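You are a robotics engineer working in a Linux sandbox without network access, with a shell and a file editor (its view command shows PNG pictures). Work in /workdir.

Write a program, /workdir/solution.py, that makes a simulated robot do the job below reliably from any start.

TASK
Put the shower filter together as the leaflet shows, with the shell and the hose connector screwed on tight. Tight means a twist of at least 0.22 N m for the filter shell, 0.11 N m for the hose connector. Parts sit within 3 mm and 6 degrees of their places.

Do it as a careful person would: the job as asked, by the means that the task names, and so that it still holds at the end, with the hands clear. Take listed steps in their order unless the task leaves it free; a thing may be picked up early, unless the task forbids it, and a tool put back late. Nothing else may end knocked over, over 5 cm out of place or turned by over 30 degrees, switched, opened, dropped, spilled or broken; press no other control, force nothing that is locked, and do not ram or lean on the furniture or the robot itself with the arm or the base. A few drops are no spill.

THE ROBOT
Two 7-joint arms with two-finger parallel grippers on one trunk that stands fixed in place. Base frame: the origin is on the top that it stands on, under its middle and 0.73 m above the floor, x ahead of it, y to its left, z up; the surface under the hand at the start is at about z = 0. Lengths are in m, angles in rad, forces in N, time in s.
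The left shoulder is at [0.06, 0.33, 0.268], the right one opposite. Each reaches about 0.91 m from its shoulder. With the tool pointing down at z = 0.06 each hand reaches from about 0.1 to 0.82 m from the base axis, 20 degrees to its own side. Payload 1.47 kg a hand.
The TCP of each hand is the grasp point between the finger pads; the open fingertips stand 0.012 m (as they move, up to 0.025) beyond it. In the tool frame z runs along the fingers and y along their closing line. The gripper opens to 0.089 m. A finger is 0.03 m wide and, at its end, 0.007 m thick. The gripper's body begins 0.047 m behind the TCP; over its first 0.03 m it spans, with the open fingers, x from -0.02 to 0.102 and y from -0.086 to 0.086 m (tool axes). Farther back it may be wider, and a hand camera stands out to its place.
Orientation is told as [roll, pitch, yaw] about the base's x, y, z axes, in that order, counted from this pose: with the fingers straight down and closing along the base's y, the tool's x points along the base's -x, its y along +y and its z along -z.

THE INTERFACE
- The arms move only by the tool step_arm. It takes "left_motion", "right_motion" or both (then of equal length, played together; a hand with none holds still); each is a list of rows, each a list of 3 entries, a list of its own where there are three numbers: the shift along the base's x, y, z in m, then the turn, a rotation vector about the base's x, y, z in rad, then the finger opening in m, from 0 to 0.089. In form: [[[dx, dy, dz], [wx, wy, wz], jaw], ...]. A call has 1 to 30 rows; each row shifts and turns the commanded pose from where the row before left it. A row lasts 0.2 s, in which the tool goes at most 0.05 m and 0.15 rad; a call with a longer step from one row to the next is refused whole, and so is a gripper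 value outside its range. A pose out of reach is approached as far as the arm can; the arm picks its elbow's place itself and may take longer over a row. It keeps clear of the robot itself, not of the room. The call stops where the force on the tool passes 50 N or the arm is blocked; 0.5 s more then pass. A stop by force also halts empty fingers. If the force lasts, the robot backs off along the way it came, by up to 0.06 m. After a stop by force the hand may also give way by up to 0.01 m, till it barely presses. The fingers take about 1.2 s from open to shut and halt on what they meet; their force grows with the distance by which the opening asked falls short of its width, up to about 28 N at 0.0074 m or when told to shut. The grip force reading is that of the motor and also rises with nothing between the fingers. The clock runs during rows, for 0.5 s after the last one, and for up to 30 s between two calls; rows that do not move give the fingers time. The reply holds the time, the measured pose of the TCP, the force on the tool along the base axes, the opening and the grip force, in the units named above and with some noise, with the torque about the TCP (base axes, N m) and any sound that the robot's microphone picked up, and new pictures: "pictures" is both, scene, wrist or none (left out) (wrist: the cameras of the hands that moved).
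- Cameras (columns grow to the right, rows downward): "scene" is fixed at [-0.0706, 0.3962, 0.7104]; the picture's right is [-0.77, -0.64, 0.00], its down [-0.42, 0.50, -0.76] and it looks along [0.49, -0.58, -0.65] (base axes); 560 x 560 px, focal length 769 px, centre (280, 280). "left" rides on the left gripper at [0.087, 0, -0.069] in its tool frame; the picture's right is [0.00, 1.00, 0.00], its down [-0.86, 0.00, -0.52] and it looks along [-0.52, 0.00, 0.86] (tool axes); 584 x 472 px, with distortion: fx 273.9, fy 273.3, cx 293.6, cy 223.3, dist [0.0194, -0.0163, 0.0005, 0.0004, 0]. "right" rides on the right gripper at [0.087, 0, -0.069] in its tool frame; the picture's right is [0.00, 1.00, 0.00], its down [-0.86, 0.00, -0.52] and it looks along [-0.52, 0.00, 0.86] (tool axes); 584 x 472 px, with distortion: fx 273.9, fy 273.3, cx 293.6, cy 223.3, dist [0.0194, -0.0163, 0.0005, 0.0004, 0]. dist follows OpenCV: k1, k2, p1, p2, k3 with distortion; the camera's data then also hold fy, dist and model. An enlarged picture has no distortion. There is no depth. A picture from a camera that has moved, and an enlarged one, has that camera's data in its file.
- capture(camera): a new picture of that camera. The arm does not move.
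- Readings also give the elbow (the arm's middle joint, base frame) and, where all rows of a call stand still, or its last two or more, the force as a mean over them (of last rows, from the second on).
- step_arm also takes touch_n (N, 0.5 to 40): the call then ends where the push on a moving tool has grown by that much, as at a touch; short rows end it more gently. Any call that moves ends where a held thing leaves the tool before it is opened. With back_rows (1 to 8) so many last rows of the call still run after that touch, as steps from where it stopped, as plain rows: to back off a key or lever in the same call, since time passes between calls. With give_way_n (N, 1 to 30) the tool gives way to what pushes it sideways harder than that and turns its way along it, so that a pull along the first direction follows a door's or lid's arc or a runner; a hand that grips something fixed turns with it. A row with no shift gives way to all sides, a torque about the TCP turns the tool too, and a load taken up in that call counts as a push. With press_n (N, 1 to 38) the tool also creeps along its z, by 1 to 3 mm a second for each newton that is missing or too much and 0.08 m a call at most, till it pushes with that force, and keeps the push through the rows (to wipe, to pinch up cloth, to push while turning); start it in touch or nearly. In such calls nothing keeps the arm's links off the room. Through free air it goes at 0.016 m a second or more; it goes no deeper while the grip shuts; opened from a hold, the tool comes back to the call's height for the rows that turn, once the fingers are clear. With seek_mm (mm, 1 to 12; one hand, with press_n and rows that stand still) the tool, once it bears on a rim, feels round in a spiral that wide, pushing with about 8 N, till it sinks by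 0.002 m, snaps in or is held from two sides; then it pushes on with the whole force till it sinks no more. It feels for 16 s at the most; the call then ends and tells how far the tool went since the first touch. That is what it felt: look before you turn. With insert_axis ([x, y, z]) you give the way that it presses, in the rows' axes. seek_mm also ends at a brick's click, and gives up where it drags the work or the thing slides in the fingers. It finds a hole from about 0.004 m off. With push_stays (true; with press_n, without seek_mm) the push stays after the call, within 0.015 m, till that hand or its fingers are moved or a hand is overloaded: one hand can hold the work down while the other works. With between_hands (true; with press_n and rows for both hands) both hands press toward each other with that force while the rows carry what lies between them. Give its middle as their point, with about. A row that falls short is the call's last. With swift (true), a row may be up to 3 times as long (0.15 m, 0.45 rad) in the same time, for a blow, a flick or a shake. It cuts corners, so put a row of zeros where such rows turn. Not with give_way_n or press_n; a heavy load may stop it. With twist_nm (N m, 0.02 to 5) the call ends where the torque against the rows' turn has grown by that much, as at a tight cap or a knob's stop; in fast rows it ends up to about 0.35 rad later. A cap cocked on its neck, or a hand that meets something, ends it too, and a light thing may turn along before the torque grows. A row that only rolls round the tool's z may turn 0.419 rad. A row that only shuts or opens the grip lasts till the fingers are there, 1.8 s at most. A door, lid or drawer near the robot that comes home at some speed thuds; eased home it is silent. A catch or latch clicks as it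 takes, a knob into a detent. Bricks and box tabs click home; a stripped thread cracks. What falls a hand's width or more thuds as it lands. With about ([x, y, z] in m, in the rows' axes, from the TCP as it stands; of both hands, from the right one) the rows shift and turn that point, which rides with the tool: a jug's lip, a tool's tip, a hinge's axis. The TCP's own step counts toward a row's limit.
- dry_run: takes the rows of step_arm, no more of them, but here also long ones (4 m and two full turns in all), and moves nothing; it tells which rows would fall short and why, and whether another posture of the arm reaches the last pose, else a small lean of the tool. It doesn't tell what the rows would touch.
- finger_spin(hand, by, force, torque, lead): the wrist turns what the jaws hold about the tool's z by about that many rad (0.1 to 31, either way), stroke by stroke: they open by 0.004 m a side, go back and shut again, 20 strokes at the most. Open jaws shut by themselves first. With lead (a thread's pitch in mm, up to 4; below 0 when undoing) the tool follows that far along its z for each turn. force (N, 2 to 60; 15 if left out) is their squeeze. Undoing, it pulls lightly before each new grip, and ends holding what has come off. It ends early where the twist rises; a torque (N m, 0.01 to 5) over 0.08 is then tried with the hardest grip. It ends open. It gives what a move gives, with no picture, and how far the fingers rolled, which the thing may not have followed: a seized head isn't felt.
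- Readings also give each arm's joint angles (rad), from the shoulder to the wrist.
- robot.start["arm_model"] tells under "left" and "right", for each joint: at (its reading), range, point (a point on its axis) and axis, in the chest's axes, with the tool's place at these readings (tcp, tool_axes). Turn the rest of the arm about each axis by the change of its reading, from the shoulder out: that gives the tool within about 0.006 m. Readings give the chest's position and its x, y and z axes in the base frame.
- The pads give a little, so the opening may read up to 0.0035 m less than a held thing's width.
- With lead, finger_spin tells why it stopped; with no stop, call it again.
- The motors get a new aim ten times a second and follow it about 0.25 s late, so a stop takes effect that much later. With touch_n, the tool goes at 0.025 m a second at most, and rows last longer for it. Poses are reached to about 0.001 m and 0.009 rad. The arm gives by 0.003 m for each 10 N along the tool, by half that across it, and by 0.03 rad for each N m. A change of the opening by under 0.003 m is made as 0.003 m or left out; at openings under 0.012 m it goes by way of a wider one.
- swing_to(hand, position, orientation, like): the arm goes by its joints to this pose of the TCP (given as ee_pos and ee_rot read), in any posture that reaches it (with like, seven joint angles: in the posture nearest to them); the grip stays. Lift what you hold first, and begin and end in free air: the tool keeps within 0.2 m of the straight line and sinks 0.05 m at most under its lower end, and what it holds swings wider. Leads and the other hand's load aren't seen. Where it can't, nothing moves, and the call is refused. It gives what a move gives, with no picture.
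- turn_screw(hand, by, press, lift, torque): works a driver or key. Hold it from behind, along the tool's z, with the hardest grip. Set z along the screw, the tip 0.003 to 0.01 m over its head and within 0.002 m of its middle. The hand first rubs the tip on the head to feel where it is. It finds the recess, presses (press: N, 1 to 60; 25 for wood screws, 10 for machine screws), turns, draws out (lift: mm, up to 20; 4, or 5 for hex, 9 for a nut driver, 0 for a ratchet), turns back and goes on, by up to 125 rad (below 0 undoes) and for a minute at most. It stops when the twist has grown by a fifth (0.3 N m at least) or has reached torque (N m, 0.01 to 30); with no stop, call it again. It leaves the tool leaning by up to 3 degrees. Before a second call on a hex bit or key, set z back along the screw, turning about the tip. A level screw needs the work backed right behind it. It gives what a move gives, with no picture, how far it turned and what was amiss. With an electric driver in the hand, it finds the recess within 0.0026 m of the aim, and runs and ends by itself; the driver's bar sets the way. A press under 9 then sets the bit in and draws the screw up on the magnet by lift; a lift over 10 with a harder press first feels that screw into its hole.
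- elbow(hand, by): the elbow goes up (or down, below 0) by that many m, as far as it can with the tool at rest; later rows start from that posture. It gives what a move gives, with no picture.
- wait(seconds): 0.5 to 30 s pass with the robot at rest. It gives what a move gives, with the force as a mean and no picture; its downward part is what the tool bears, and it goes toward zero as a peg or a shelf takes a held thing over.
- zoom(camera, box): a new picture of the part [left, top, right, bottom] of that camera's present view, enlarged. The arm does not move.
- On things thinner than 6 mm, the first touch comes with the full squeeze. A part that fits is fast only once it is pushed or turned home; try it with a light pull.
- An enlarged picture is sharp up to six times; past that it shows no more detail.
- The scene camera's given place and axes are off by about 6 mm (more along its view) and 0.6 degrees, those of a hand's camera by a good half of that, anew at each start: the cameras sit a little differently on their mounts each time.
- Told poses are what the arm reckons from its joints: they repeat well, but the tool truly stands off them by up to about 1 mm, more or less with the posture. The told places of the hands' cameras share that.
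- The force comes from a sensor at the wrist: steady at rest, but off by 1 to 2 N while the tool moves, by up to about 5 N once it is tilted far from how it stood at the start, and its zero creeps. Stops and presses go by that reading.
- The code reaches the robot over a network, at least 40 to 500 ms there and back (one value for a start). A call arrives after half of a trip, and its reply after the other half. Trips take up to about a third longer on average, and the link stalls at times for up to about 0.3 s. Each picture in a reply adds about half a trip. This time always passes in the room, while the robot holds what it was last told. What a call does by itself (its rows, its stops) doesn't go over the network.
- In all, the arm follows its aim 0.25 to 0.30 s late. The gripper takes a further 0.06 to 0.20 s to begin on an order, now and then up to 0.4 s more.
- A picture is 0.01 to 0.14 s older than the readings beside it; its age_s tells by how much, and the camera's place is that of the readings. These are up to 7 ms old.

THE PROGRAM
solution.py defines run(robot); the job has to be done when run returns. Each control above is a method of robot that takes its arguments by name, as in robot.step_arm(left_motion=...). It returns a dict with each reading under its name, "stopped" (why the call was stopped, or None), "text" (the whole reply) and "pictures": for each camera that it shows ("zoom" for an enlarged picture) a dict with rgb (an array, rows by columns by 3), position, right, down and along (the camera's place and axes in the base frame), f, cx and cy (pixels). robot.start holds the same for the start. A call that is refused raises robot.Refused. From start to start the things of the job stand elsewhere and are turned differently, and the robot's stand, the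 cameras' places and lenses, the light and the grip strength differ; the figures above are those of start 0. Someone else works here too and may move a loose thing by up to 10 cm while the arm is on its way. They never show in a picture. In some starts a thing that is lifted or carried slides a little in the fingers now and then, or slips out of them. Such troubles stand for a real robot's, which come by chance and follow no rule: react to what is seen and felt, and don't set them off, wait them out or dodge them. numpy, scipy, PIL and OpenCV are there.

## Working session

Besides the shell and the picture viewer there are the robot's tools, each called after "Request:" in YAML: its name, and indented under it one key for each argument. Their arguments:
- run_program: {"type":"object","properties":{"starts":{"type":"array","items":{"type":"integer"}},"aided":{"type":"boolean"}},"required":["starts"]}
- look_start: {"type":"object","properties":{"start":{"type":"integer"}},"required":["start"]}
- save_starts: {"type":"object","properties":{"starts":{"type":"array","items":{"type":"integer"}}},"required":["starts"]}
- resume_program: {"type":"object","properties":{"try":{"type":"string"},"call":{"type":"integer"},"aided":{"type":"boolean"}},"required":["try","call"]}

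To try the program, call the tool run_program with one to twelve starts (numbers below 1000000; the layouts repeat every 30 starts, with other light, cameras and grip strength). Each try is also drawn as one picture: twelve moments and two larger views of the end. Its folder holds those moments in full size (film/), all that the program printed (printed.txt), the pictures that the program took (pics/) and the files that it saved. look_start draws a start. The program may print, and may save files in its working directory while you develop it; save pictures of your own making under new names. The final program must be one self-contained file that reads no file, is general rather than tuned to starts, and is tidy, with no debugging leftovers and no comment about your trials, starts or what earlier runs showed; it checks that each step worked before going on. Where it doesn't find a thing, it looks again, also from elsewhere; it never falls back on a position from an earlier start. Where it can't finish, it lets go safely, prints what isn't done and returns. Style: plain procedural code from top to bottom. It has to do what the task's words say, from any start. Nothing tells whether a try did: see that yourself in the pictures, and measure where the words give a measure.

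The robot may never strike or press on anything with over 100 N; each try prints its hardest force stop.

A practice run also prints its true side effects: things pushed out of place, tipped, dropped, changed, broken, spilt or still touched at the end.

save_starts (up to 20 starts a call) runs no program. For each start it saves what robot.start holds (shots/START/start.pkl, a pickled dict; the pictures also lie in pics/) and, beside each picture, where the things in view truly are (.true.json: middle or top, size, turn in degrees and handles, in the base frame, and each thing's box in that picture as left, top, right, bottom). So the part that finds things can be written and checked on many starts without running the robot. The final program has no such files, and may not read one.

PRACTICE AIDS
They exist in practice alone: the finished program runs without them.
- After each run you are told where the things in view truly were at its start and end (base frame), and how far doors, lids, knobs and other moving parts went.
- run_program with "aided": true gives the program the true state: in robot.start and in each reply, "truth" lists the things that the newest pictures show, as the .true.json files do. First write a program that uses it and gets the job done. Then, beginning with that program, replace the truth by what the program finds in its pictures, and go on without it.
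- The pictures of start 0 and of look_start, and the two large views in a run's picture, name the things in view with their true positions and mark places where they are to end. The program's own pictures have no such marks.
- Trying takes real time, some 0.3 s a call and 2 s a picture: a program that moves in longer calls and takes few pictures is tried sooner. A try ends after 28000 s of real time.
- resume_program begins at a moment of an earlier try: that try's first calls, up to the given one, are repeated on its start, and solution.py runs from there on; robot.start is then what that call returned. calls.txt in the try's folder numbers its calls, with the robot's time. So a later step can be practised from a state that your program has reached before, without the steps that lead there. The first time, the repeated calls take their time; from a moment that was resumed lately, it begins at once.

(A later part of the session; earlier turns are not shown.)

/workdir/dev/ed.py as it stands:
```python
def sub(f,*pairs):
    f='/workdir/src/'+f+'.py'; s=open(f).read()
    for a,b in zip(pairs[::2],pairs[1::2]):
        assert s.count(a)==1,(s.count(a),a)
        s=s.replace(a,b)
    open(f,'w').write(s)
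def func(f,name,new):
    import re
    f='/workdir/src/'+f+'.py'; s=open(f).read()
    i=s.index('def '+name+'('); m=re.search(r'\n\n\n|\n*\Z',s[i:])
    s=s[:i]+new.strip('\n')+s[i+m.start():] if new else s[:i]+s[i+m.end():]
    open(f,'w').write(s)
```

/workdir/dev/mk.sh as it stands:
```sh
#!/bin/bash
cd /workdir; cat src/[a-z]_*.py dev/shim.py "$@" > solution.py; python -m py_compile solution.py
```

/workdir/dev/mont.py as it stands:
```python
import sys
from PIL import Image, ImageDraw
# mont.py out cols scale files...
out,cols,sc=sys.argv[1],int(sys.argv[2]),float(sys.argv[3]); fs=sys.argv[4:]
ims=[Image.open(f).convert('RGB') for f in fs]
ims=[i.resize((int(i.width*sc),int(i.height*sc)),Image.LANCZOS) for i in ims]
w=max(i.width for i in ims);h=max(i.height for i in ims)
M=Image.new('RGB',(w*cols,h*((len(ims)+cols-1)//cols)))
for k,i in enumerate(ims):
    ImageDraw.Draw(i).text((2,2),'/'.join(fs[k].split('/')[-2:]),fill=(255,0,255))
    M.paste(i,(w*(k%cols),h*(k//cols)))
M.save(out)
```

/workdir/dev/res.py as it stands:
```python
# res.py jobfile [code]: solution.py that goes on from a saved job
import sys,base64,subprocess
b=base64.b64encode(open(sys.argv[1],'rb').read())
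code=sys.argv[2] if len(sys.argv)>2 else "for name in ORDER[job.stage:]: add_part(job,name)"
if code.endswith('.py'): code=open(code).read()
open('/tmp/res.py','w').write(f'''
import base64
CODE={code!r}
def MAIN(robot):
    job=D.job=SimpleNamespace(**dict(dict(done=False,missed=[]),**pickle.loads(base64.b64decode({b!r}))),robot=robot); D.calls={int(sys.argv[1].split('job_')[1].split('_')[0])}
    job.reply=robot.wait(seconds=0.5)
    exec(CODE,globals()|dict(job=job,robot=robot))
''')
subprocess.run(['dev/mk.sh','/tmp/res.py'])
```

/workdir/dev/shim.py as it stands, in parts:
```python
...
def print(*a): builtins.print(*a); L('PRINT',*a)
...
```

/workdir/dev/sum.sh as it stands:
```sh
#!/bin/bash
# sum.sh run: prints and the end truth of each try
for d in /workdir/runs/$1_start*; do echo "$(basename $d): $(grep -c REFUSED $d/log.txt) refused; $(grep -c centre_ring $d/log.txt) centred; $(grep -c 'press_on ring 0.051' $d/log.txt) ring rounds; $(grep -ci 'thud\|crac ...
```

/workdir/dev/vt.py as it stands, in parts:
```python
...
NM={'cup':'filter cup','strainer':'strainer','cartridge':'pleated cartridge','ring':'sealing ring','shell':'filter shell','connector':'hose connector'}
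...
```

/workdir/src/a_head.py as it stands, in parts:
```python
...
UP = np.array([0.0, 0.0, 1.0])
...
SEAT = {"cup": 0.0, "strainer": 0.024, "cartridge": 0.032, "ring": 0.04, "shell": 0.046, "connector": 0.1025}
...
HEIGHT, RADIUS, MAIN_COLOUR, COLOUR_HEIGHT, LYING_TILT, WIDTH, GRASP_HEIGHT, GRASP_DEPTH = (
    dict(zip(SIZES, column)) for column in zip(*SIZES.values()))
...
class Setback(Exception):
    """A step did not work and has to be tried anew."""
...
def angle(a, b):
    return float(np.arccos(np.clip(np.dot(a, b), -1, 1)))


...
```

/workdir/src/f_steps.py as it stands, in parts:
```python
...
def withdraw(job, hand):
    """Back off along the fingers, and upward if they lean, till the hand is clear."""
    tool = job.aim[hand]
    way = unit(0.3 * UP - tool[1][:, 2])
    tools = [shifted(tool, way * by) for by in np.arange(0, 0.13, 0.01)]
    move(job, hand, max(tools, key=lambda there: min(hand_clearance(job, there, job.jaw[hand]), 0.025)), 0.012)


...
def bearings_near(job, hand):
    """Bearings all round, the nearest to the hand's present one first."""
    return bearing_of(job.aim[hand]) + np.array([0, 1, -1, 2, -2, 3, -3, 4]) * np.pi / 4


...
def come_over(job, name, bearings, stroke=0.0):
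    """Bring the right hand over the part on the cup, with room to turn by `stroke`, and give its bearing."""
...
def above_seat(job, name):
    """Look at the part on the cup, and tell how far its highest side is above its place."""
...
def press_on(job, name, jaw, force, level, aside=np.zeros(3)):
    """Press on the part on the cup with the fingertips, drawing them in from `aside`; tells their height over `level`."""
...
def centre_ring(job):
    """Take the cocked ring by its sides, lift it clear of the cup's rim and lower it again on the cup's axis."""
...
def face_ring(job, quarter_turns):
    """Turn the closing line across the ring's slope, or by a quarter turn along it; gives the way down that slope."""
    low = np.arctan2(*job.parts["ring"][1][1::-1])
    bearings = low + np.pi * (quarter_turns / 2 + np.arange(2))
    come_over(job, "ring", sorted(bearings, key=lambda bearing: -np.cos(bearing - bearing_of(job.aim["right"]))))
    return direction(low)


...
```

View /tmp/a.png

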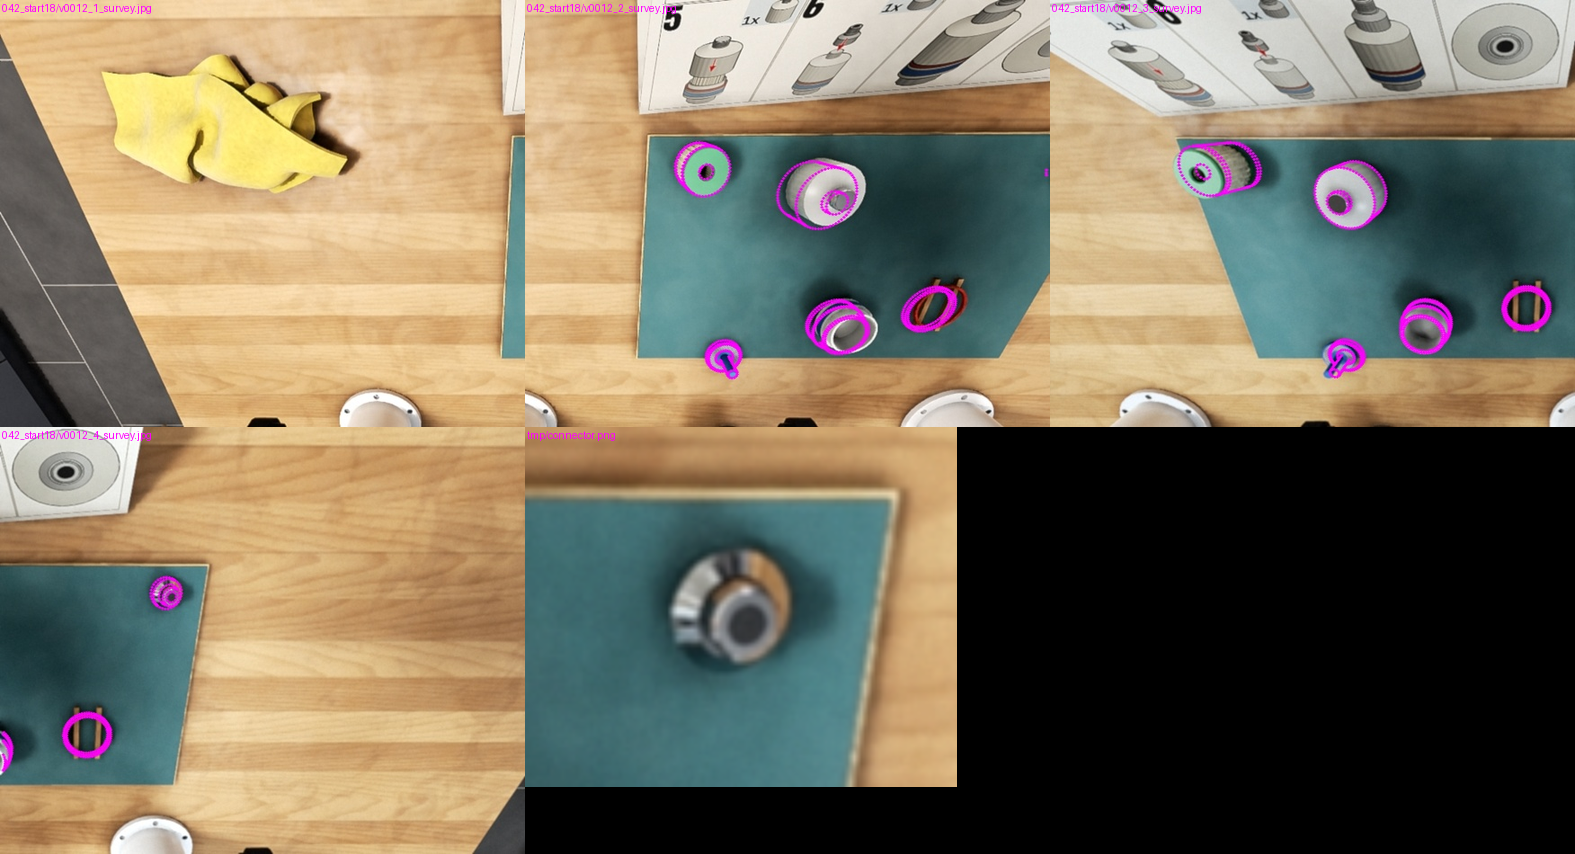

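```bash
cd /workdir && sed -i "s/dict(done=False,missed=\[\])/dict(done=False,missed=[],cast={{h:np.zeros(2) for h in SIDE}})/" dev/res.py && dev/mk.sh
```

```text
(no output)
```

Request:
run_program:
  starts: [46,177,168,170,121,132,175,124]
  aided: true

```text
start 46: the program ran to its end; ended at 744 s after 370 calls; force stops 0; side effects: none; picture: runs/049_start46/film.png
truly, at the start (base frame, m): filter cup middle [0.32, 0.106, 0.038], turned 178.0 degrees; strainer middle [0.181, -0.115, 0.035], turned -180.0 degrees; pleated cartridge middle [0.418, 0.051, 0.039], turned -67.0 degrees; sealing ring middle [0.238, -0.262, 0.02], turned -90.0 degrees; filter shell middle [0.36, -0.071, 0.045], turned 134.0 degrees; hose connector middle [0.391, -0.328, 0.028], turned -89.0 degrees; teal work board middle [0.293, -0.137, 0.009], turned -90.0 degrees; face cloth middle [0.462, 0.393, 0.018], its own corners [[0.519, 0.395, 0.003], [0.496, 0.291, 0.018], [0.442, 0.271, 0.029], [0.519, 0.509, 0.003]], 29% lying open; shower filter leaflet middle [0.592, -0.09, 0.133], turned -86.0 degrees
truly, at the end (base frame, m): filter cup middle [0.234, -0.003, 0.038], turned -116.0 degrees; pleated cartridge middle [0.236, -0.002, 0.072], turned 10.0 degrees; sealing ring middle [0.234, -0.002, 0.053], turned -7.0 degrees; filter shell middle [0.234, -0.003, 0.09], turned -52.0 degrees; hose connector middle [0.234, -0.003, 0.13], turned 61.0 degrees; face cloth middle [0.462, 0.393, 0.018], its own corners [[0.519, 0.395, 0.003], [0.496, 0.291, 0.018], [0.442, 0.271, 0.029], [0.519, 0.509, 0.003]], 29% lying open
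Trying again: the fingers did not close on the cartridge.
The shell is tightened with 0.47 N m.
The connector is tightened with 0.24 N m.
The filter is put together.

start 177: the program ran to its end; ended at 715 s after 392 calls; force stops 0; side effects: none; picture: runs/049_start177/film.png
truly, at the start (base frame, m): filter cup middle [0.3, 0.016, 0.038], turned -88.0 degrees; strainer middle [0.196, 0.062, 0.035], turned 61.0 degrees; pleated cartridge middle [0.408, 0.022, 0.039], turned -49.0 degrees; sealing ring middle [0.249, -0.11, 0.02], turned -88.0 degrees; filter shell middle [0.398, -0.141, 0.045], turned -85.0 degrees; hose connector middle [0.359, 0.105, 0.028], turned 156.0 degrees; shower filter leaflet middle [0.584, 0.105, 0.133], turned -86.0 degrees; teal work board middle [0.3, 0.016, 0.009], turned -88.0 degrees
truly, at the end (base frame, m): filter cup middle [0.273, -0.006, 0.038], turned 62.0 degrees; strainer middle [0.273, -0.006, 0.059], turned -149.0 degrees; pleated cartridge middle [0.273, -0.005, 0.071], turned 102.0 degrees; sealing ring middle [0.273, -0.006, 0.053], turned 61.0 degrees; filter shell middle [0.273, -0.006, 0.09], turned -29.0 degrees; hose connector middle [0.273, -0.006, 0.13], turned -26.0 degrees; face cloth middle [0.462, 0.543, 0.018], its own corners [[0.52, 0.545, 0.003], [0.496, 0.441, 0.018], [0.442, 0.421, 0.029], [0.519, 0.659, 0.003]], 29% lying open
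Trying again: the fingers met something on their way to the cup.
The shell is tightened with 0.43 N m.
The connector is tightened with 0.25 N m.
The filter is put together.

start 168: the program ran to its end; ended at 1043 s after 520 calls; force stops 0; side effects: none; picture: runs/049_start168/film.png
truly, at the start (base frame, m): filter cup middle [0.252, -0.099, 0.038], turned -57.0 degrees; strainer middle [0.189, 0.031, 0.035], turned -56.0 degrees; pleated cartridge middle [0.431, 0.098, 0.039], turned 138.0 degrees; sealing ring middle [0.265, -0.225, 0.02], turned -90.0 degrees; filter shell middle [0.407, -0.035, 0.045], turned 29.0 degrees; hose connector middle [0.432, -0.305, 0.028], turned -102.0 degrees; teal work board middle [0.32, -0.1, 0.009], turned -90.0 degrees; shower filter leaflet middle [0.588, -0.044, 0.133], turned -86.0 degrees
truly, at the end (base frame, m): filter cup middle [0.257, -0.096, 0.038], turned -14.0 degrees; strainer middle [0.257, -0.096, 0.059], turned -12.0 degrees; pleated cartridge middle [0.256, -0.095, 0.071], turned -175.0 degrees; sealing ring middle [0.257, -0.096, 0.053], turned -44.0 degrees; filter shell middle [0.257, -0.096, 0.09], turned 67.0 degrees; hose connector middle [0.257, -0.096, 0.13], turned -35.0 degrees; face cloth middle [0.462, 0.443, 0.018], its own corners [[0.519, 0.445, 0.003], [0.496, 0.341, 0.018], [0.442, 0.321, 0.029], [0.519, 0.559, 0.003]], 29% lying open
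The shell is tightened with 0.50 N m.
Trying again: the right arm was stopped on its way (stopped (right hand): the held thing left the tool; the commanded pose is now the measured one).
Trying again: the right arm was stopped on its way (stopped (right hand): the held thing left the tool; the commanded pose is now the measured one).
The connector is tightened with 0.22 N m.
The filter is put together.

start 170: the program ran to its end; ended at 768 s after 347 calls; force stops 0; side effects: none; picture: runs/049_start170/film.png
truly, at the start (base frame, m): filter cup middle [0.319, -0.098, 0.038], turned 89.0 degrees; strainer middle [0.192, 0.103, 0.035], turned 159.0 degrees; pleated cartridge middle [0.351, 0.128, 0.039], turned 103.0 degrees; sealing ring middle [0.236, -0.199, 0.02], turned -90.0 degrees; filter shell middle [0.378, -0.003, 0.045], turned 24.0 degrees; hose connector middle [0.412, 0.122, 0.028], turned -69.0 degrees; shower filter leaflet middle [0.589, -0.057, 0.133], turned -90.0 degrees; teal work board middle [0.291, -0.074, 0.009], turned -90.0 degrees
truly, at the end (base frame, m): filter cup middle [0.322, -0.096, 0.038], turned 148.0 degrees; strainer middle [0.321, -0.095, 0.059], turned -143.0 degrees; pleated cartridge middle [0.321, -0.095, 0.071], turned 161.0 degrees; sealing ring middle [0.322, -0.096, 0.053], turned -32.0 degrees; filter shell middle [0.322, -0.096, 0.09], turned 80.0 degrees; hose connector middle [0.322, -0.096, 0.13], turned 26.0 degrees; face cloth middle [0.462, 0.493, 0.018], its own corners [[0.52, 0.495, 0.003], [0.496, 0.391, 0.018], [0.442, 0.371, 0.029], [0.519, 0.609, 0.003]], 29% lying open
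The shell is tightened with 0.38 N m.
The connector is tightened with 0.30 N m.
The filter is put together.

start 121: the program ran to its end; ended at 707 s after 381 calls; force stops 0; side effects: none; picture: runs/049_start121/film.png
truly, at the start (base frame, m): filter cup middle [0.286, -0.003, 0.038], turned 12.0 degrees; strainer middle [0.137, 0.036, 0.035], turned -12.0 degrees; pleated cartridge middle [0.322, 0.176, 0.039], turned -94.0 degrees; sealing ring middle [0.203, -0.106, 0.02], turned -94.0 degrees; filter shell middle [0.362, -0.111, 0.045], turned 50.0 degrees; hose connector middle [0.357, 0.102, 0.028], turned 127.0 degrees; shower filter leaflet middle [0.551, 0.086, 0.133], turned -91.0 degrees; teal work board middle [0.267, 0.015, 0.009], turned -94.0 degrees
truly, at the end (base frame, m): filter cup middle [0.286, 0.001, 0.038], turned 30.0 degrees; pleated cartridge middle [0.286, 0.001, 0.071], turned -76.0 degrees; sealing ring middle [0.286, 0.001, 0.053], turned -78.0 degrees; filter shell middle [0.286, 0.001, 0.09], turned 20.0 degrees; hose connector middle [0.286, 0.001, 0.13], turned -10.0 degrees; face cloth middle [0.412, 0.543, 0.018], its own corners [[0.47, 0.545, 0.003], [0.446, 0.441, 0.018], [0.392, 0.421, 0.029], [0.469, 0.659, 0.003]], 29% lying open
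The shell is tightened with 0.52 N m.
The connector is tightened with 0.28 N m.
The filter is put together.

start 132: the program ran to its end; ended at 729 s after 357 calls; force stops 0; side effects: none; picture: runs/049_start132/film.png
truly, at the start (base frame, m): filter cup middle [0.375, -0.32, 0.028], turned 33.0 degrees; strainer middle [0.204, -0.002, 0.035], turned -15.0 degrees; pleated cartridge middle [0.444, 0.075, 0.039], turned -97.0 degrees; sealing ring middle [0.257, -0.169, 0.02], turned -91.0 degrees; filter shell middle [0.365, -0.188, 0.045], turned -43.0 degrees; hose connector middle [0.363, -0.037, 0.028], turned -168.0 degrees; shower filter leaflet middle [0.59, -0.05, 0.133], turned -90.0 degrees; teal work board middle [0.314, -0.045, 0.009], turned -91.0 degrees
truly, at the end (base frame, m): filter cup middle [0.305, 0.039, 0.038], turned 57.0 degrees; pleated cartridge middle [0.306, 0.038, 0.071], turned -59.0 degrees; sealing ring middle [0.305, 0.039, 0.053], turned -52.0 degrees; filter shell middle [0.305, 0.039, 0.09], turned 38.0 degrees; hose connector middle [0.305, 0.039, 0.13], turned 5.0 degrees; face cloth middle [0.462, 0.493, 0.018], its own corners [[0.52, 0.495, 0.003], [0.496, 0.391, 0.018], [0.442, 0.371, 0.029], [0.519, 0.609, 0.003]], 29% lying open
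The shell is tightened with 0.38 N m.
The connector is tightened with 0.29 N m.
The filter is put together.

start 175: the program ran to its end; ended at 678 s after 365 calls; force stops 0; side effects: none; picture: runs/049_start175/film.png
truly, at the start (base frame, m): filter cup middle [0.252, -0.088, 0.038], turned -179.0 degrees; pleated cartridge middle [0.387, 0.118, 0.039], turned -146.0 degrees; sealing ring middle [0.209, -0.166, 0.02], turned -92.0 degrees; filter shell middle [0.333, -0.255, 0.045], turned 35.0 degrees; hose connector middle [0.376, -0.049, 0.028], turned 127.0 degrees; shower filter leaflet middle [0.54, -0.002, 0.133], turned -90.0 degrees; teal work board middle [0.269, -0.043, 0.009], turned -92.0 degrees
truly, at the end (base frame, m): filter cup middle [0.255, -0.083, 0.038], turned 83.0 degrees; pleated cartridge middle [0.256, -0.083, 0.071], turned 113.0 degrees; sealing ring middle [0.255, -0.083, 0.053], turned 165.0 degrees; filter shell middle [0.255, -0.083, 0.091], turned -69.0 degrees; hose connector middle [0.255, -0.083, 0.13], turned 115.0 degrees; face cloth middle [0.412, 0.493, 0.018], its own corners [[0.47, 0.495, 0.003], [0.446, 0.391, 0.018], [0.392, 0.371, 0.029], [0.469, 0.609, 0.003]], 29% lying open
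The shell is tightened with 0.38 N m.
The connector is tightened with 0.22 N m.
The filter is put together.

start 124: the program ran to its end; ended at 784 s after 409 calls; force stops 0; side effects: none; picture: runs/049_start124/film.png
truly, at the start (base frame, m): filter cup middle [0.322, 0.019, 0.038], turned 75.0 degrees; strainer middle [0.278, 0.204, 0.035], turned 157.0 degrees; pleated cartridge middle [0.412, -0.081, 0.039], turned 155.0 degrees; sealing ring middle [0.263, -0.14, 0.02], turned -90.0 degrees; filter shell middle [0.418, -0.159, 0.045], turned 170.0 degrees; hose connector middle [0.452, -0.019, 0.028], turned -162.0 degrees; shower filter leaflet middle [0.593, 0.001, 0.133], turned -89.0 degrees; teal work board middle [0.318, -0.014, 0.009], turned -90.0 degrees
truly, at the end (base frame, m): filter cup middle [0.327, 0.023, 0.038], turned -88.0 degrees; strainer middle [0.326, 0.022, 0.059], turned -5.0 degrees; pleated cartridge middle [0.326, 0.022, 0.071], turned -9.0 degrees; sealing ring middle [0.327, 0.022, 0.053], turned 108.0 degrees; filter shell middle [0.327, 0.023, 0.09], turned 2.0 degrees; hose connector middle [0.327, 0.023, 0.13], turned 142.0 degrees; face cloth middle [0.462, 0.543, 0.018], its own corners [[0.52, 0.545, 0.003], [0.496, 0.441, 0.018], [0.442, 0.421, 0.029], [0.519, 0.659, 0.003]], 29% lying open
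The shell is tightened with 0.43 N m.
The connector is tightened with 0.27 N m.
The filter is put together.
```

```bash
cd /workdir && dev/sum.sh 049; grep -h CAST runs/049_start*/log.txt | head -30; grep -h "SEE\|HELD" runs/049_start*/log.txt | awk '{for(i=4;i<=NF;i++) if($i ~ /^0\.[0-9][0-9]$/){print $i,$3,$4,$5,$6; break}}' | sort | head -20
```

```text
049_start121: 0 refused; 1 centred; 1 ring rounds; 0 sounds;  381 707 END cpu 52 rss 395
049_start124: 6 refused; 1 centred; 1 ring rounds; 0 sounds;  409 784 END cpu 56 rss 397
049_start132: 3 refused; 0 centred; 1 ring rounds; 0 sounds;  357 729 END cpu 51 rss 396
049_start168: 1 refused; 1 centred; 4 ring rounds; 1 sounds;  520 1043 END cpu 102 rss 431
 287 587 .swing r [384.5 -151.5 179.1] [0.00 -0.00 -1.21] F[0.3 0.2 -1.3] M[-0.03 0.02 -0.01] w0.0 g19 conn[337 -151 23] y110 t109 cup[255 -97 38] y47 t0 heard: thud stopped (right hand): the held thing left the tool
 287 587 PRINT Trying again: the right arm was stopped on its way (stopped (right hand): the held thing left the tool; the commanded pose is now the measured one).
 313 642 PRINT Trying again: the right arm was stopped on its way (stopped (right hand): the held thing left the tool; the commanded pose is now the measured one).
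049_start170: 0 refused; 0 centred; 1 ring rounds; 0 sounds;  347 767 END cpu 46 rss 395
049_start175: 0 refused; 1 centred; 1 ring rounds; 0 sounds;  365 678 END cpu 50 rss 396
049_start177: 0 refused; 1 centred; 1 ring rounds; 0 sounds;  392 715 END cpu 69 rss 394
 31 56 PRINT Trying again: the fingers met something on their way to the cup.
049_start46: 0 refused; 0 centred; 1 ring rounds; 0 sounds;  370 744 END cpu 67 rss 395
 74 134 PRINT Trying again: the fingers did not close on the cartridge.
  12  14  CAST [0.10 -0.06] [0.05 -0.01]
 375 697  CAST [0.05 -0.01] [0.10 -0.06]
  12  13  CAST [-0.02 0.03] [0.00 0.03]
 403 770  CAST [-0.02 0.03] [-0.00 0.03]
  12  14  CAST [-0.01 0.02] [-0.03 0.04]
 351 714  CAST [-0.01 0.02] [-0.04 0.04]
  12  15  CAST [-0.07 0.05] [-0.12 0.06]
 299 600  CAST [-0.12 0.06] [-0.07 0.05]
 325 657  CAST [-0.11 0.06] [-0.07 0.05]
 514 1026  CAST [-0.07 0.05] [-0.12 0.06]
  12  16  CAST [0.05 -0.05] [0.07 -0.09]
 341 754  CAST [0.05 -0.05] [0.07 -0.09]
  12  13  CAST [0.00 -0.02] [-0.04 -0.02]
 359 666  CAST [0.00 -0.02] [-0.05 -0.02]
  12  13  CAST [-0.06 0.07] [-0.08 0.07]
  43  68  CAST [-0.09 0.08] [-0.06 0.07]
 386 703  CAST [-0.06 0.07] [-0.09 0.08]
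  12  14  CAST [-0.07 0.10] [-0.04 0.10]
  86 148  CAST [-0.07 0.10] [-0.04 0.10]
 364 730  CAST [-0.04 0.10] [-0.08 0.10]
0.00 SEE cup with cartridge
0.00 SEE cup with shell
0.18 SEE connector 0.18 1
0.33 SEE connector 0.33 1
0.33 SEE ring 0.33 1
0.34 SEE cup with cartridge
0.36 SEE connector 0.36 2
0.37 SEE ring 0.37 1
0.38 SEE connector 0.38 1
0.38 SEE connector 0.38 2
0.38 SEE cup with cartridge
0.38 SEE cup with strainer
0.40 SEE connector 0.40 1
0.41 SEE connector 0.41 1
0.41 SEE connector 0.41 1
0.41 SEE connector 0.41 2
0.42 HELD connector 0.42 [254.2
0.42 HELD connector 0.42 [302.0
0.42 SEE connector 0.42 1
0.42 SEE ring 0.42 1
```

View /workdir/runs/049_start168/film.png

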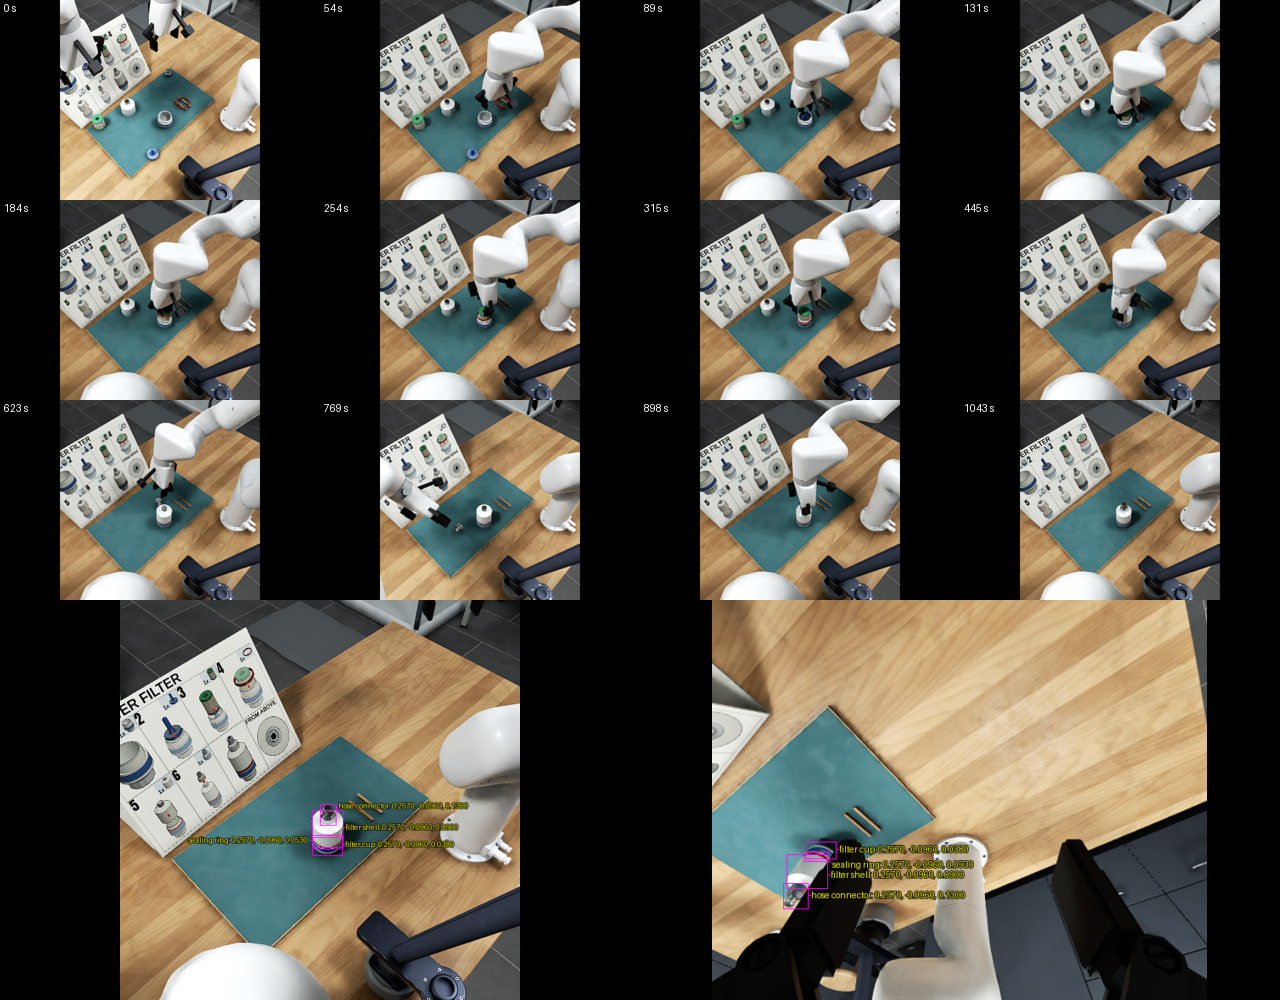

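```bash
cd /workdir && grep -n "seat_ring\|add_part" runs/049_start168/log.txt; a=$(grep seat_ring runs/049_start168/log.txt | head -1 | awk '{print $1}'); b=$(grep "add_part shell" runs/049_start168/log.txt | head -1 | awk '{print $1}'); W=190 dev/lg 049_start168 $((a-8)) $b | grep -v "travel\|examine\|SEE cup"
```

```text
44:  25  54 add_part strainer
92:  55 104 add_part cartridge
138:  83 151 add_part ring
172: 104 187  seat_ring
297: 197 360 add_part shell
405: 274 561 add_part connector
455: 299 600 add_part connector
498: 325 657 add_part connector
 98 178 HELD ring 0.73 [301.2 -112.8 119.2] tilt 1.8 err[1.1 -0.7 -0.8] t0 d[-1.3 -0.5 0.7] was [300.0 -111.9 119.9] tilt 0.2 err[0.0 0.1 -0.1] t0
 101 184 .step_ r touch=2.5 [253.0 -98.4 127.0] [-0.26] F[-0.2 -0.1 -0.7] M[0.01 -0.05 -0.01] w34.4 g0 ring[253 -98 104] y-91 t0 cup[252 -99 38] y-57 t0
 104 187 seat_ring
 110 192 SEE ring 0.48 1 [261.2 -100.1 50.6] tilt 1.9 err[7.2 -0.2 -9.4] t22
 113 198 SEE ring 0.61 2 [254.6 -100.3 61.3] tilt 16.0 err[1.3 -0.7 1.2] t22
 114 205 press_on ring 0.051 8 0.056
 117 210 .step_ r touch=3 [254.3 -99.5 102.2] [1.02] F[-0.3 -0.1 -0.5] M[0.02 -0.06 -0.01] w50.5 g0 ring[254 -100 63] y-93 t22 cup[252 -99 38] y-57 t0
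 118 213 .step_ r touch=4 [254.9 -100.0 94.4] [1.02] F[0.0 -0.2 0.9] M[0.00 0.01 -0.01] w50.8 g0 ring[256 -101 69] y-91 t0 cup[252 -99 38] y-57 t0 row 11: TOUCH
 119 216 .step_ r press=8 [254.7 -99.4 94.0] [1.02] F[-2.1 -2.6 8.1] M[-0.01 0.16 0.03] w51.5 g2 ring[257 -101 69] y-91 t1 cup[253 -98 38] y-57 t0
 120 219 .step_ r press=8 [253.3 -97.9 93.4] [0.00 -0.01 1.02] F[-0.7 -1.2 7.2] M[-0.01 0.18 0.00] w51.5 g2 ring[257 -101 68] y-92 t2 cup[253 -98 38] y-57 t0
 121 221 press_on -> 0.0051799998796332805 cpu 0.0
 124 223 SEE ring 0.76 1 [255.8 -99.4 61.3] tilt 13.5 err[0.4 0.2 -0.8] t14
 127 228 SEE ring 0.74 2 [255.6 -99.9 62.2] tilt 14.4 err[0.3 -0.3 0.1] t14
 128 230 press_on ring 0.051 12 0.056
 131 235 .step_ r touch=3 [255.0 -99.1 102.0] [1.00] F[-0.1 -0.1 -0.6] M[0.03 -0.02 -0.01] w50.5 g0 ring[256 -100 65] y-92 t14 cup[253 -98 38] y-57 t0
 132 238 .step_ r touch=4 [255.4 -98.8 94.4] [1.00] F[0.0 -0.2 -0.1] M[0.04 0.00 0.00] w50.8 g0 ring[257 -101 69] y-92 t1 cup[253 -98 38] y-57 t0 row 10: TOUCH
 133 240 .step_ r press=12 [255.7 -97.7 93.0] [1.00] F[-2.2 -2.3 11.7] M[-0.04 0.22 0.02] w52.4 g4 ring[258 -101 68] y-92 t2 cup[253 -98 38] y-57 t0
 134 244 .step_ r press=12 [254.6 -96.5 92.2] [0.00 -0.01 1.00] F[-1.3 -1.2 11.3] M[-0.04 0.14 0.00] w52.7 g5 ring[258 -101 68] y-92 t3 cup[253 -98 38] y-58 t0
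 135 245 press_on -> 0.003979998791805703 cpu 0.0
 138 247 SEE ring 0.73 1 [257.3 -99.6 61.9] tilt 12.6 err[0.9 0.1 -1.2] t13
 141 252 SEE ring 0.78 2 [257.3 -99.7 62.0] tilt 12.5 err[0.9 -0.0 -1.1] t13
 142 254 press_on ring 0.051 5 0.056
 145 259 .step_ r touch=3 [255.8 -98.6 101.2] [1.09] F[-0.1 -0.1 -0.8] M[0.03 -0.03 0.00] w50.5 g0 ring[257 -100 66] y-93 t13 cup[253 -98 38] y-58 t0
 146 262 .step_ r touch=4 [255.9 -98.3 94.3] [1.09] F[0.1 0.2 -0.5] M[-0.02 0.05 0.00] w50.8 g0 ring[258 -101 69] y-93 t1 cup[253 -98 38] y-58 t0 row 10: TOUCH
 147 265 .step_ r press=5 [255.3 -98.5 91.1] [1.09] F[-0.6 1.2 0.9] M[0.02 0.01 -0.01] w50.8 g1 ring[259 -101 68] y-92 t6 cup[253 -98 38] y-57 t0
 148 268 .step_ r press=5 [253.5 -97.3 87.7] [1.09] F[-0.3 0.1 4.3] M[0.09 0.07 -0.01] w51.2 g1 ring[259 -100 66] y-91 t11 cup[253 -98 38] y-58 t0
 149 270 press_on -> -0.0005200012306360094 cpu 0.0
 149 270 press_on ring 0.056 4 0.046
 152 274 .step_ r touch=3 [253.7 -98.2 99.1] [0.01 0.00 1.09] F[-0.2 0.4 -1.1] M[-0.04 -0.04 -0.01] w55.5 g0 ring[258 -100 66] y-91 t13 cup[253 -98 38] y-58 t0
 153 279 .step_ r touch=4 [254.3 -97.6 78.3] [0.01 0.00 1.09] F[-0.1 -0.3 0.2] M[0.02 -0.01 -0.01] w55.5 g0 ring[257 -99 64] y-92 t24 cup[253 -98 38] y-57 t0 row 24: TOUCH
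 154 282 .step_ r press=4 [254.1 -97.6 77.5] [1.09] F[-0.1 -1.2 4.4] M[-0.07 -0.18 -0.01] w56.1 g1 ring[257 -100 64] y-92 t24 cup[253 -98 38] y-57 t0
 155 283 press_on -> 0.00011249876936399172 cpu 0.0
 158 285 SEE ring 0.51 1 [257.6 -97.1 48.7] tilt 9.8 err[1.8 2.4 -12.4] t22
 161 290 SEE ring 0.73 2 [255.6 -98.5 60.3] tilt 20.5 err[0.5 0.0 -0.9] t22
 162 297 centre_ring
 165 303 .step_ r touch=3 [256.3 -98.5 78.5] [-0.42] F[0.2 0.2 -0.7] M[-0.01 0.01 -0.01] w69.8 g0 ring[256 -99 64] y-92 t22 cup[253 -98 38] y-57 t0
 166 304 .step_ r [256.2 -98.7 78.2] [-0.42] F[-0.3 0.2 -0.5] M[-0.03 -0.02 -0.01] w59.2 g5
 167 306 .step_ r [256.3 -98.5 99.0] [0.01 -0.00 -0.42] F[0.1 0.0 -0.5] M[0.01 0.00 -0.01] w59.2 g5
 168 307 .step_ r [254.0 -98.1 98.6] [-0.42] F[0.3 0.4 -0.6] M[-0.04 0.02 -0.02] w59.2 g5 ring[253 -98 84] y-90 t22 cup[253 -98 38] y-57 t0
 169 312 .step_ r touch=7 [253.8 -97.8 78.1] [-0.42] F[0.2 -0.1 -1.1] M[0.04 0.02 -0.02] w59.2 g5 ring[253 -98 64] y-88 t5 cup[253 -98 38] y-57 t0
 173 315 SEE ring 0.82 1 [253.3 -97.9 50.8] tilt 1.6 err[0.2 0.1 0.8] t0
 176 320 SEE ring 0.85 2 [253.2 -97.9 51.1] tilt 1.6 err[0.1 0.1 1.1] t0
 177 323 press_on ring 0.051 12 0.056
 180 328 .step_ r touch=3 [251.1 -97.1 94.0] [0.84] F[-0.1 0.3 -0.8] M[-0.04 -0.03 -0.01] w50.8 g0 ring[253 -98 53] y-87 t0 cup[253 -98 38] y-57 t0
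 181 330 .step_ r touch=4 [251.6 -96.7 88.7] [0.84] F[0.6 0.3 -0.1] M[-0.05 0.07 -0.01] w50.8 g0 ring[253 -98 53] y-87 t0 cup[253 -98 38] y-57 t0 row 7: TOUCH
 182 333 .step_ r press=12 [253.1 -96.7 87.0] [-0.01 -0.01 0.84] F[0.2 -5.7 12.5] M[-0.29 -0.30 -0.12] w52.4 g4 ring[253 -97 53] y-87 t0 cup[254 -97 38] y-57 t0
 183 337 .step_ r press=12 [255.2 -96.9 88.0] [-0.01 -0.00 0.84] F[-1.7 -2.3 13.0] M[-0.33 -0.18 -0.07] w49.6 g5 ring[255 -98 54] y-86 t2 cup[255 -97 39] y-56 t2
 184 339 press_on -> -0.00022000171160548726 cpu 0.0
 184 339 press_on ring 0.056 4 0.046
 187 343 .step_ r touch=3 [253.6 -97.9 92.4] [0.84] F[0.1 0.0 -0.9] M[0.02 0.00 -0.02] w56.1 g0 ring[253 -97 53] y-85 t0 cup[253 -97 38] y-55 t0
 188 347 .step_ r touch=4 [253.7 -97.9 78.0] [0.84] F[0.2 -0.2 0.3] M[0.02 0.07 -0.01] w56.1 g0 ring[253 -97 53] y-85 t0 cup[253 -97 38] y-55 t0 row 18: TOUCH
 189 350 .step_ r press=4 [254.0 -97.9 77.5] [0.84] F[-0.7 -0.9 4.4] M[0.13 0.19 0.01] w56.4 g2 ring[253 -97 53] y-85 t1 cup[253 -97 38] y-55 t0
 190 352 press_on -> 0.00011249828839451914 cpu 0.0
 193 354 SEE ring 0.77 1 [254.0 -96.4 49.4] tilt 6.0 err[0.8 0.4 -0.7] t0
 196 359 SEE ring 0.86 2 [253.7 -97.0 50.8] tilt 0.8 err[0.7 -0.0 0.8] t0
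 197 360 add_part shell
 197 360 take shell
```

```bash
cd /workdir && cat dev/ringtest.py; ls runs | tr '\n' ' ' | tail -c 700; for d in runs/04[49]_start*; do echo "$d: $(awk '/seat_ring/{f=1} /add_part shell/{f=0} f' $d/log.txt | grep "SEE ring 0... 2\|centre_ring\|press_on ring" | sed 's/.*SEE ring.*tilt \([0-9.]*\) err.* t\(.*\)/t\1(\2)/; s/.*centre_ring/C/; s/.*press_on ring 0.051.*/P/; s/.*press_on ring 0.056.*/p/' | tr '\n' ' ')"; done
```

```text
def st(tag):
    look(job,"right",cup_of(job)[0]+UP*0.05,0.07); L('STATE',tag,TR('ring'),TR('cup'))
rng=np.random.default_rng(2)
for k in range(12):
    try: seat_ring(job)
    except Setback as e: L('STATE fail',e); continue
    st('seated')
    foot=cup_of(job)[0]; b=bearing_of(job.aim['right'])
    grip(job,'right',0.07)
    move(job,'right',tool_down(foot+UP*(0.0405+fingertip(0.057)),b),0.005,touch_n=3)
    grip(job,'right',0.057)
    step(job,'right',UP*rng.uniform(0.02,0.03),rows=10)
    step(job,'right',direction(rng.uniform(0,6.3))*rng.uniform(3,5.0)/1000,rows=2)
    grip(job,'right',0.072); withdraw(job,'right'); st('dropped')
24 026_start24 027_start24 028_start24 029_start24 030_start24 031_start24 032_start24 033_start0 033_start10 033_start11 033_start12 033_start13 033_start3 033_start4 033_start5 033_start6 033_start7 033_start8 033_start9 034_start0 034_start1 034_start12 034_start14 034_start15 034_start16 034_start17 034_start5 035_start1 036_start1 037_start1 038_start1 039_start1 040_start1 041_start1 042_start18 042_start19 042_start20 042_start21 042_start22 042_start23 042_start25 042_start26 043_start26 044_start27 044_start28 044_start29 044_start31 044_start42 044_start46 044_start51 044_start56 049_start121 049_start124 049_start132 049_start168 049_start170 049_start175 049_start177 049_start46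 runs/044_start27: t13.9(14) P p t1.9(0) 
runs/044_start28: t15.2(16) P p t6.4(0) 
runs/044_start29: t14.1(20) P p t6.0(0) 
runs/044_start31: t12.8(17) P p t3.6(0) 
runs/044_start42: t18.5(12) P p t1.1(0) 
runs/044_start46: 
runs/044_start51: t1.2(0) P p t4.4(0) 
runs/044_start56: t18.6(13) P p t5.6(0) 
runs/049_start121: t21.1(22) C t1.0(0) P p t2.9(0) 
runs/049_start124: t21.5(20) C t0.8(0) P p t1.8(0) 
runs/049_start132: t16.6(17) P p t4.4(0) 
runs/049_start168: t16.0(22) P t14.4(14) P t12.5(13) P p t20.5(22) C t1.6(0) P p t0.8(0) 
runs/049_start170: t7.5(0) P p t5.3(0) 
runs/049_start175: t21.4(21) C t6.9(0) P p t0.9(0) 
runs/049_start177: t23.2(21) C t3.5(0) P p t3.0(0) 
runs/049_start46: t14.1(20) P p t1.7(0) 
```

```bash
cd /workdir && cat > /tmp/e1.py <<'EOF'
exec(open('dev/ed.py').read())
func('f_steps','seat_ring','''
def seat_ring(job):
    """Centre the ring; if it still hangs on the cup's rim, draw it over with one finger. Then push it down the neck."""
    come_over(job, "ring", bearings_near(job, "right"))
    high = above_seat(job, "ring")
    for force in (8, 12, 5, 12):
        if angle(job.parts["ring"][1], UP) > 0.17 and high > 0.008:
            face_ring(job, 0)
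            centre_ring(job)
            high = above_seat(job, "ring")
        downhill = face_ring(job, 1)
        if high < 0.008 or press_on(job, "ring", 0.051, force, HEIGHT["cup"], 0.0025 * downhill) < 0.003:
            high = min(high, press_on(job, "ring", 0.056, 4, SEAT["ring"] + HEIGHT["ring"]))
        withdraw(job, "right")
        before, high = high, above_seat(job, "ring")
        if max(before, high) < 0.0038:
            return
    raise Setback("the ring does not go down onto the shoulder")
''')
EOF
cp src/f_steps.py /tmp/f_steps_049.py; python /tmp/e1.py; python dev/res.py runs/049_start168/job_104_seat_ring.pkl dev/ringtest.py
```

```text
(no output)
```

Request:
resume_program:
  try: "049_start168"
  call: 104
  aided: true

```text
start 168: the program ran to its end; ended at 1354 s after 665 calls; force stops 0; side effects: none; picture: runs/050_start168/film.png
truly, at the start (base frame, m): filter cup middle [0.252, -0.099, 0.038], turned -57.0 degrees; strainer middle [0.189, 0.031, 0.035], turned -56.0 degrees; pleated cartridge middle [0.431, 0.098, 0.039], turned 138.0 degrees; sealing ring middle [0.265, -0.225, 0.02], turned -90.0 degrees; filter shell middle [0.407, -0.035, 0.045], turned 29.0 degrees; hose connector middle [0.432, -0.305, 0.028], turned -102.0 degrees; teal work board middle [0.32, -0.1, 0.009], turned -90.0 degrees; shower filter leaflet middle [0.588, -0.044, 0.133], turned -86.0 degrees
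truly, at the end (base frame, m): filter cup middle [0.256, -0.095, 0.038], turned -56.0 degrees; strainer middle [0.255, -0.095, 0.059], turned -50.0 degrees; pleated cartridge middle [0.255, -0.096, 0.071], turned 147.0 degrees; sealing ring middle [0.254, -0.097, 0.064], turned -69.0 degrees; filter shell middle [0.407, -0.035, 0.045], turned 29.0 degrees; hose connector middle [0.432, -0.305, 0.028], turned -102.0 degrees; teal work board middle [0.32, -0.1, 0.009], turned -90.0 degrees; shower filter leaflet middle [0.588, -0.044, 0.133], turned -86.0 degrees; face cloth middle [0.462, 0.443, 0.018], its own corners [[0.519, 0.445, 0.003], [0.496, 0.341, 0.018], [0.442, 0.321, 0.029], [0.519, 0.559, 0.003]], 29% lying open
```

```bash
cd /workdir && cat > dev/ringsum.sh <<'EOF'
#!/bin/bash
for d in "$@"; do echo "$d: $(awk '/seat_ring/{f=1} /add_part shell/{f=0} f' $d/log.txt | grep "SEE ring 0... 2\|centre_ring\|press_on ring\|STATE" | sed 's/.*SEE ring.*tilt \([0-9.]*\) err.* t\(.*\)/t\1(\2)/; s/.*SEE ring.*tilt \([0-9.]*\)/t\1/; s/.*centre_ring/C/; s/.*press_on ring 0.051.*/P/; s/.*press_on ring 0.056.*/p/; s/.*STATE dropped/#/; s/.*STATE//' | tr '\n' ' ' | tr '#' '\n')"; done
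EOF
chmod +x dev/ringsum.sh; dev/ringsum.sh runs/050_start168
```

```text
runs/050_start168: t16.4(22) C t9.5(20) P t16.7(20) C t10.2(10) P p t1.3(0)  seated ring[253 -97 53] y-87 t0 cup[253 -97 38] y-56 t0 
 ring[252 -95 63] y-90 t22 cup[253 -97 38] y-56 t0 t8.6(22) p t19.3(20) C t13.0(20) P p t0.3(0)  seated ring[254 -97 53] y-81 t0 cup[254 -97 38] y-55 t0 
 ring[252 -98 63] y-80 t21 cup[254 -97 38] y-55 t0 t14.9(21) C t17.2(12) P p t6.3(0)  seated ring[255 -96 53] y-81 t0 cup[254 -96 38] y-55 t0 
 ring[256 -95 62] y-81 t19 cup[255 -96 38] y-55 t0 t20.6(19) C t1.7(0) p t7.2(0)  seated ring[254 -96 53] y-82 t0 cup[255 -96 38] y-56 t0 
 ring[253 -97 62] y-82 t19 cup[255 -96 38] y-56 t0 t18.5(19) C t12.8(11) P p t2.7(0)  seated ring[255 -96 53] y-81 t0 cup[255 -96 38] y-56 t0 
 ring[253 -99 64] y-78 t23 cup[255 -96 38] y-56 t0 t18.9(23) C t3.9(0) p t0.5(0)  seated ring[255 -95 53] y-80 t0 cup[255 -96 38] y-56 t0 
 ring[256 -96 62] y-83 t19 cup[255 -96 38] y-56 t0 t4.4(19) p t17.4(18) C t18.0(12) P p t1.1(0)  seated ring[256 -95 53] y-81 t0 cup[256 -95 38] y-56 t0 
 ring[256 -94 63] y-81 t19 cup[255 -95 38] y-56 t0 t16.1(19) C t13.9(13) P p t0.5(0)  seated ring[255 -95 53] y-81 t0 cup[256 -95 38] y-56 t0 
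 ring[257 -97 63] y-84 t21 cup[256 -95 38] y-56 t0 t19.4(21) C t4.1(0) p t6.6(0)  seated ring[256 -96 53] y-77 t0 cup[256 -95 38] y-55 t0 
 ring[258 -95 63] y-75 t21 cup[256 -95 38] y-55 t0 t21.4(21) C t9.6(10) P p t1.6(0)  seated ring[256 -94 53] y-74 t0 cup[256 -94 38] y-56 t0 
 ring[256 -93 63] y-71 t19 cup[256 -94 38] y-56 t0 t20.9(19) C t2.6(0) p t1.4(0)  seated ring[255 -95 53] y-73 t0 cup[256 -95 38] y-56 t0 
 ring[257 -96 63] y-72 t20 cup[256 -95 38] y-56 t0 t19.1(20) C t5.6(19) P p t17.6(18) C t1.5(0) p t1.8(0)  seated ring[256 -95 53] y-72 t0 cup[256 -95 38] y-56 t0 
 ring[254 -97 64] y-69 t22 cup[256 -95 38] y-56 t0 
```

```bash
cd /workdir && cat > dev/tring.py <<'EOF'
exec(open('dev/vt.py').read())
import os
def cases():
    for d in sorted(glob.glob('runs/04[3-9]_start*')+glob.glob('runs/05*_start*')):
        g={}
        for f in sorted(glob.glob(d+'/v*_ring.pkl')):
            if 'held' not in f: g.setdefault(os.path.basename(f)[1:5],[]).append(f)
        for c,fs in g.items():
            if len(fs)==2: yield fs
def hi(p,cup): return (p[0]-cup)[2]+0.03*np.hypot(*p[1][:2])-0.04
if __name__=='__main__':
  for fs in cases():
    d=pickle.load(open(fs[0],'rb')); T=d['truth'].get(NM['ring']); cup=d['others'].get('cup with cartridge')
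    if not T or cup is None: continue
    p=d['bodies']['ring']; th=T['centre'][2]-0.053+0.03*np.sin(np.radians(T['tilt']))
    if abs(hi(p,cup[0])-th)>0.0035: print(fs[0],'est %.1f true %.1f'%(hi(p,cup[0])*1000,th*1000),'t%.0f/%d'%(np.degrees(angle(p[1],UP)),T['tilt']))
  print(len(list(cases())))
EOF
python dev/tring.py
```

```text
runs/043_start26/v0145_11_ring.pkl est 18.4 true 14.7 t17/11
runs/043_start26/v0164_15_ring.pkl est 4.0 true 0.0 t8/0
runs/043_start26/v0199_23_ring.pkl est 11.2 true 20.8 t13/21
runs/043_start26/v0353_63_ring.pkl est 17.4 true 22.7 t20/23
runs/043_start26/v0455_89_ring.pkl est 5.4 true 0.0 t9/0
runs/043_start26/v0654_139_ring.pkl est 16.7 true 20.8 t16/21
runs/044_start28/v0190_56_ring.pkl est 3.8 true 0.0 t6/0
runs/044_start29/v0152_50_ring.pkl est 15.1 true 20.3 t14/20
runs/044_start31/v0141_46_ring.pkl est 13.8 true 18.8 t13/17
runs/044_start42/v0123_40_ring.pkl est 18.1 true 14.2 t18/12
runs/049_start170/v0125_37_ring.pkl est 4.8 true 0.0 t8/0
runs/049_start46/v0144_47_ring.pkl est 14.4 true 20.3 t14/20
runs/050_start168/v0129_10_ring.pkl est 14.1 true 20.3 t10/20
runs/050_start168/v0143_13_ring.pkl est 16.3 true 21.3 t17/20
runs/050_start168/v0193_25_ring.pkl est 6.3 true 21.2 t9/22
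runs/050_start168/v0206_29_ring.pkl est 14.6 true 20.3 t19/20
runs/050_start168/v0221_33_ring.pkl est 15.9 true 20.3 t13/20
runs/050_start168/v0256_41_ring.pkl est 16.0 true 20.8 t15/21
runs/050_start168/v0271_45_ring.pkl est 16.8 true 13.2 t17/12
runs/050_start168/v0399_77_ring.pkl est 19.2 true 22.7 t19/23
runs/050_start168/v0442_89_ring.pkl est 5.0 true 18.8 t4/19
runs/050_start168/v0712_161_ring.pkl est 8.1 true 19.8 t6/19
112
```

```bash
cd /workdir && python dev/mont.py /tmp/a.png 4 0.75 runs/050_start168/v0193_2[56]_ring.jpg runs/050_start168/v0442_*ring.jpg runs/050_start168/v0712_*ring.jpg runs/049_start170/v0125*ring.jpg
```

```text
(no output)
```

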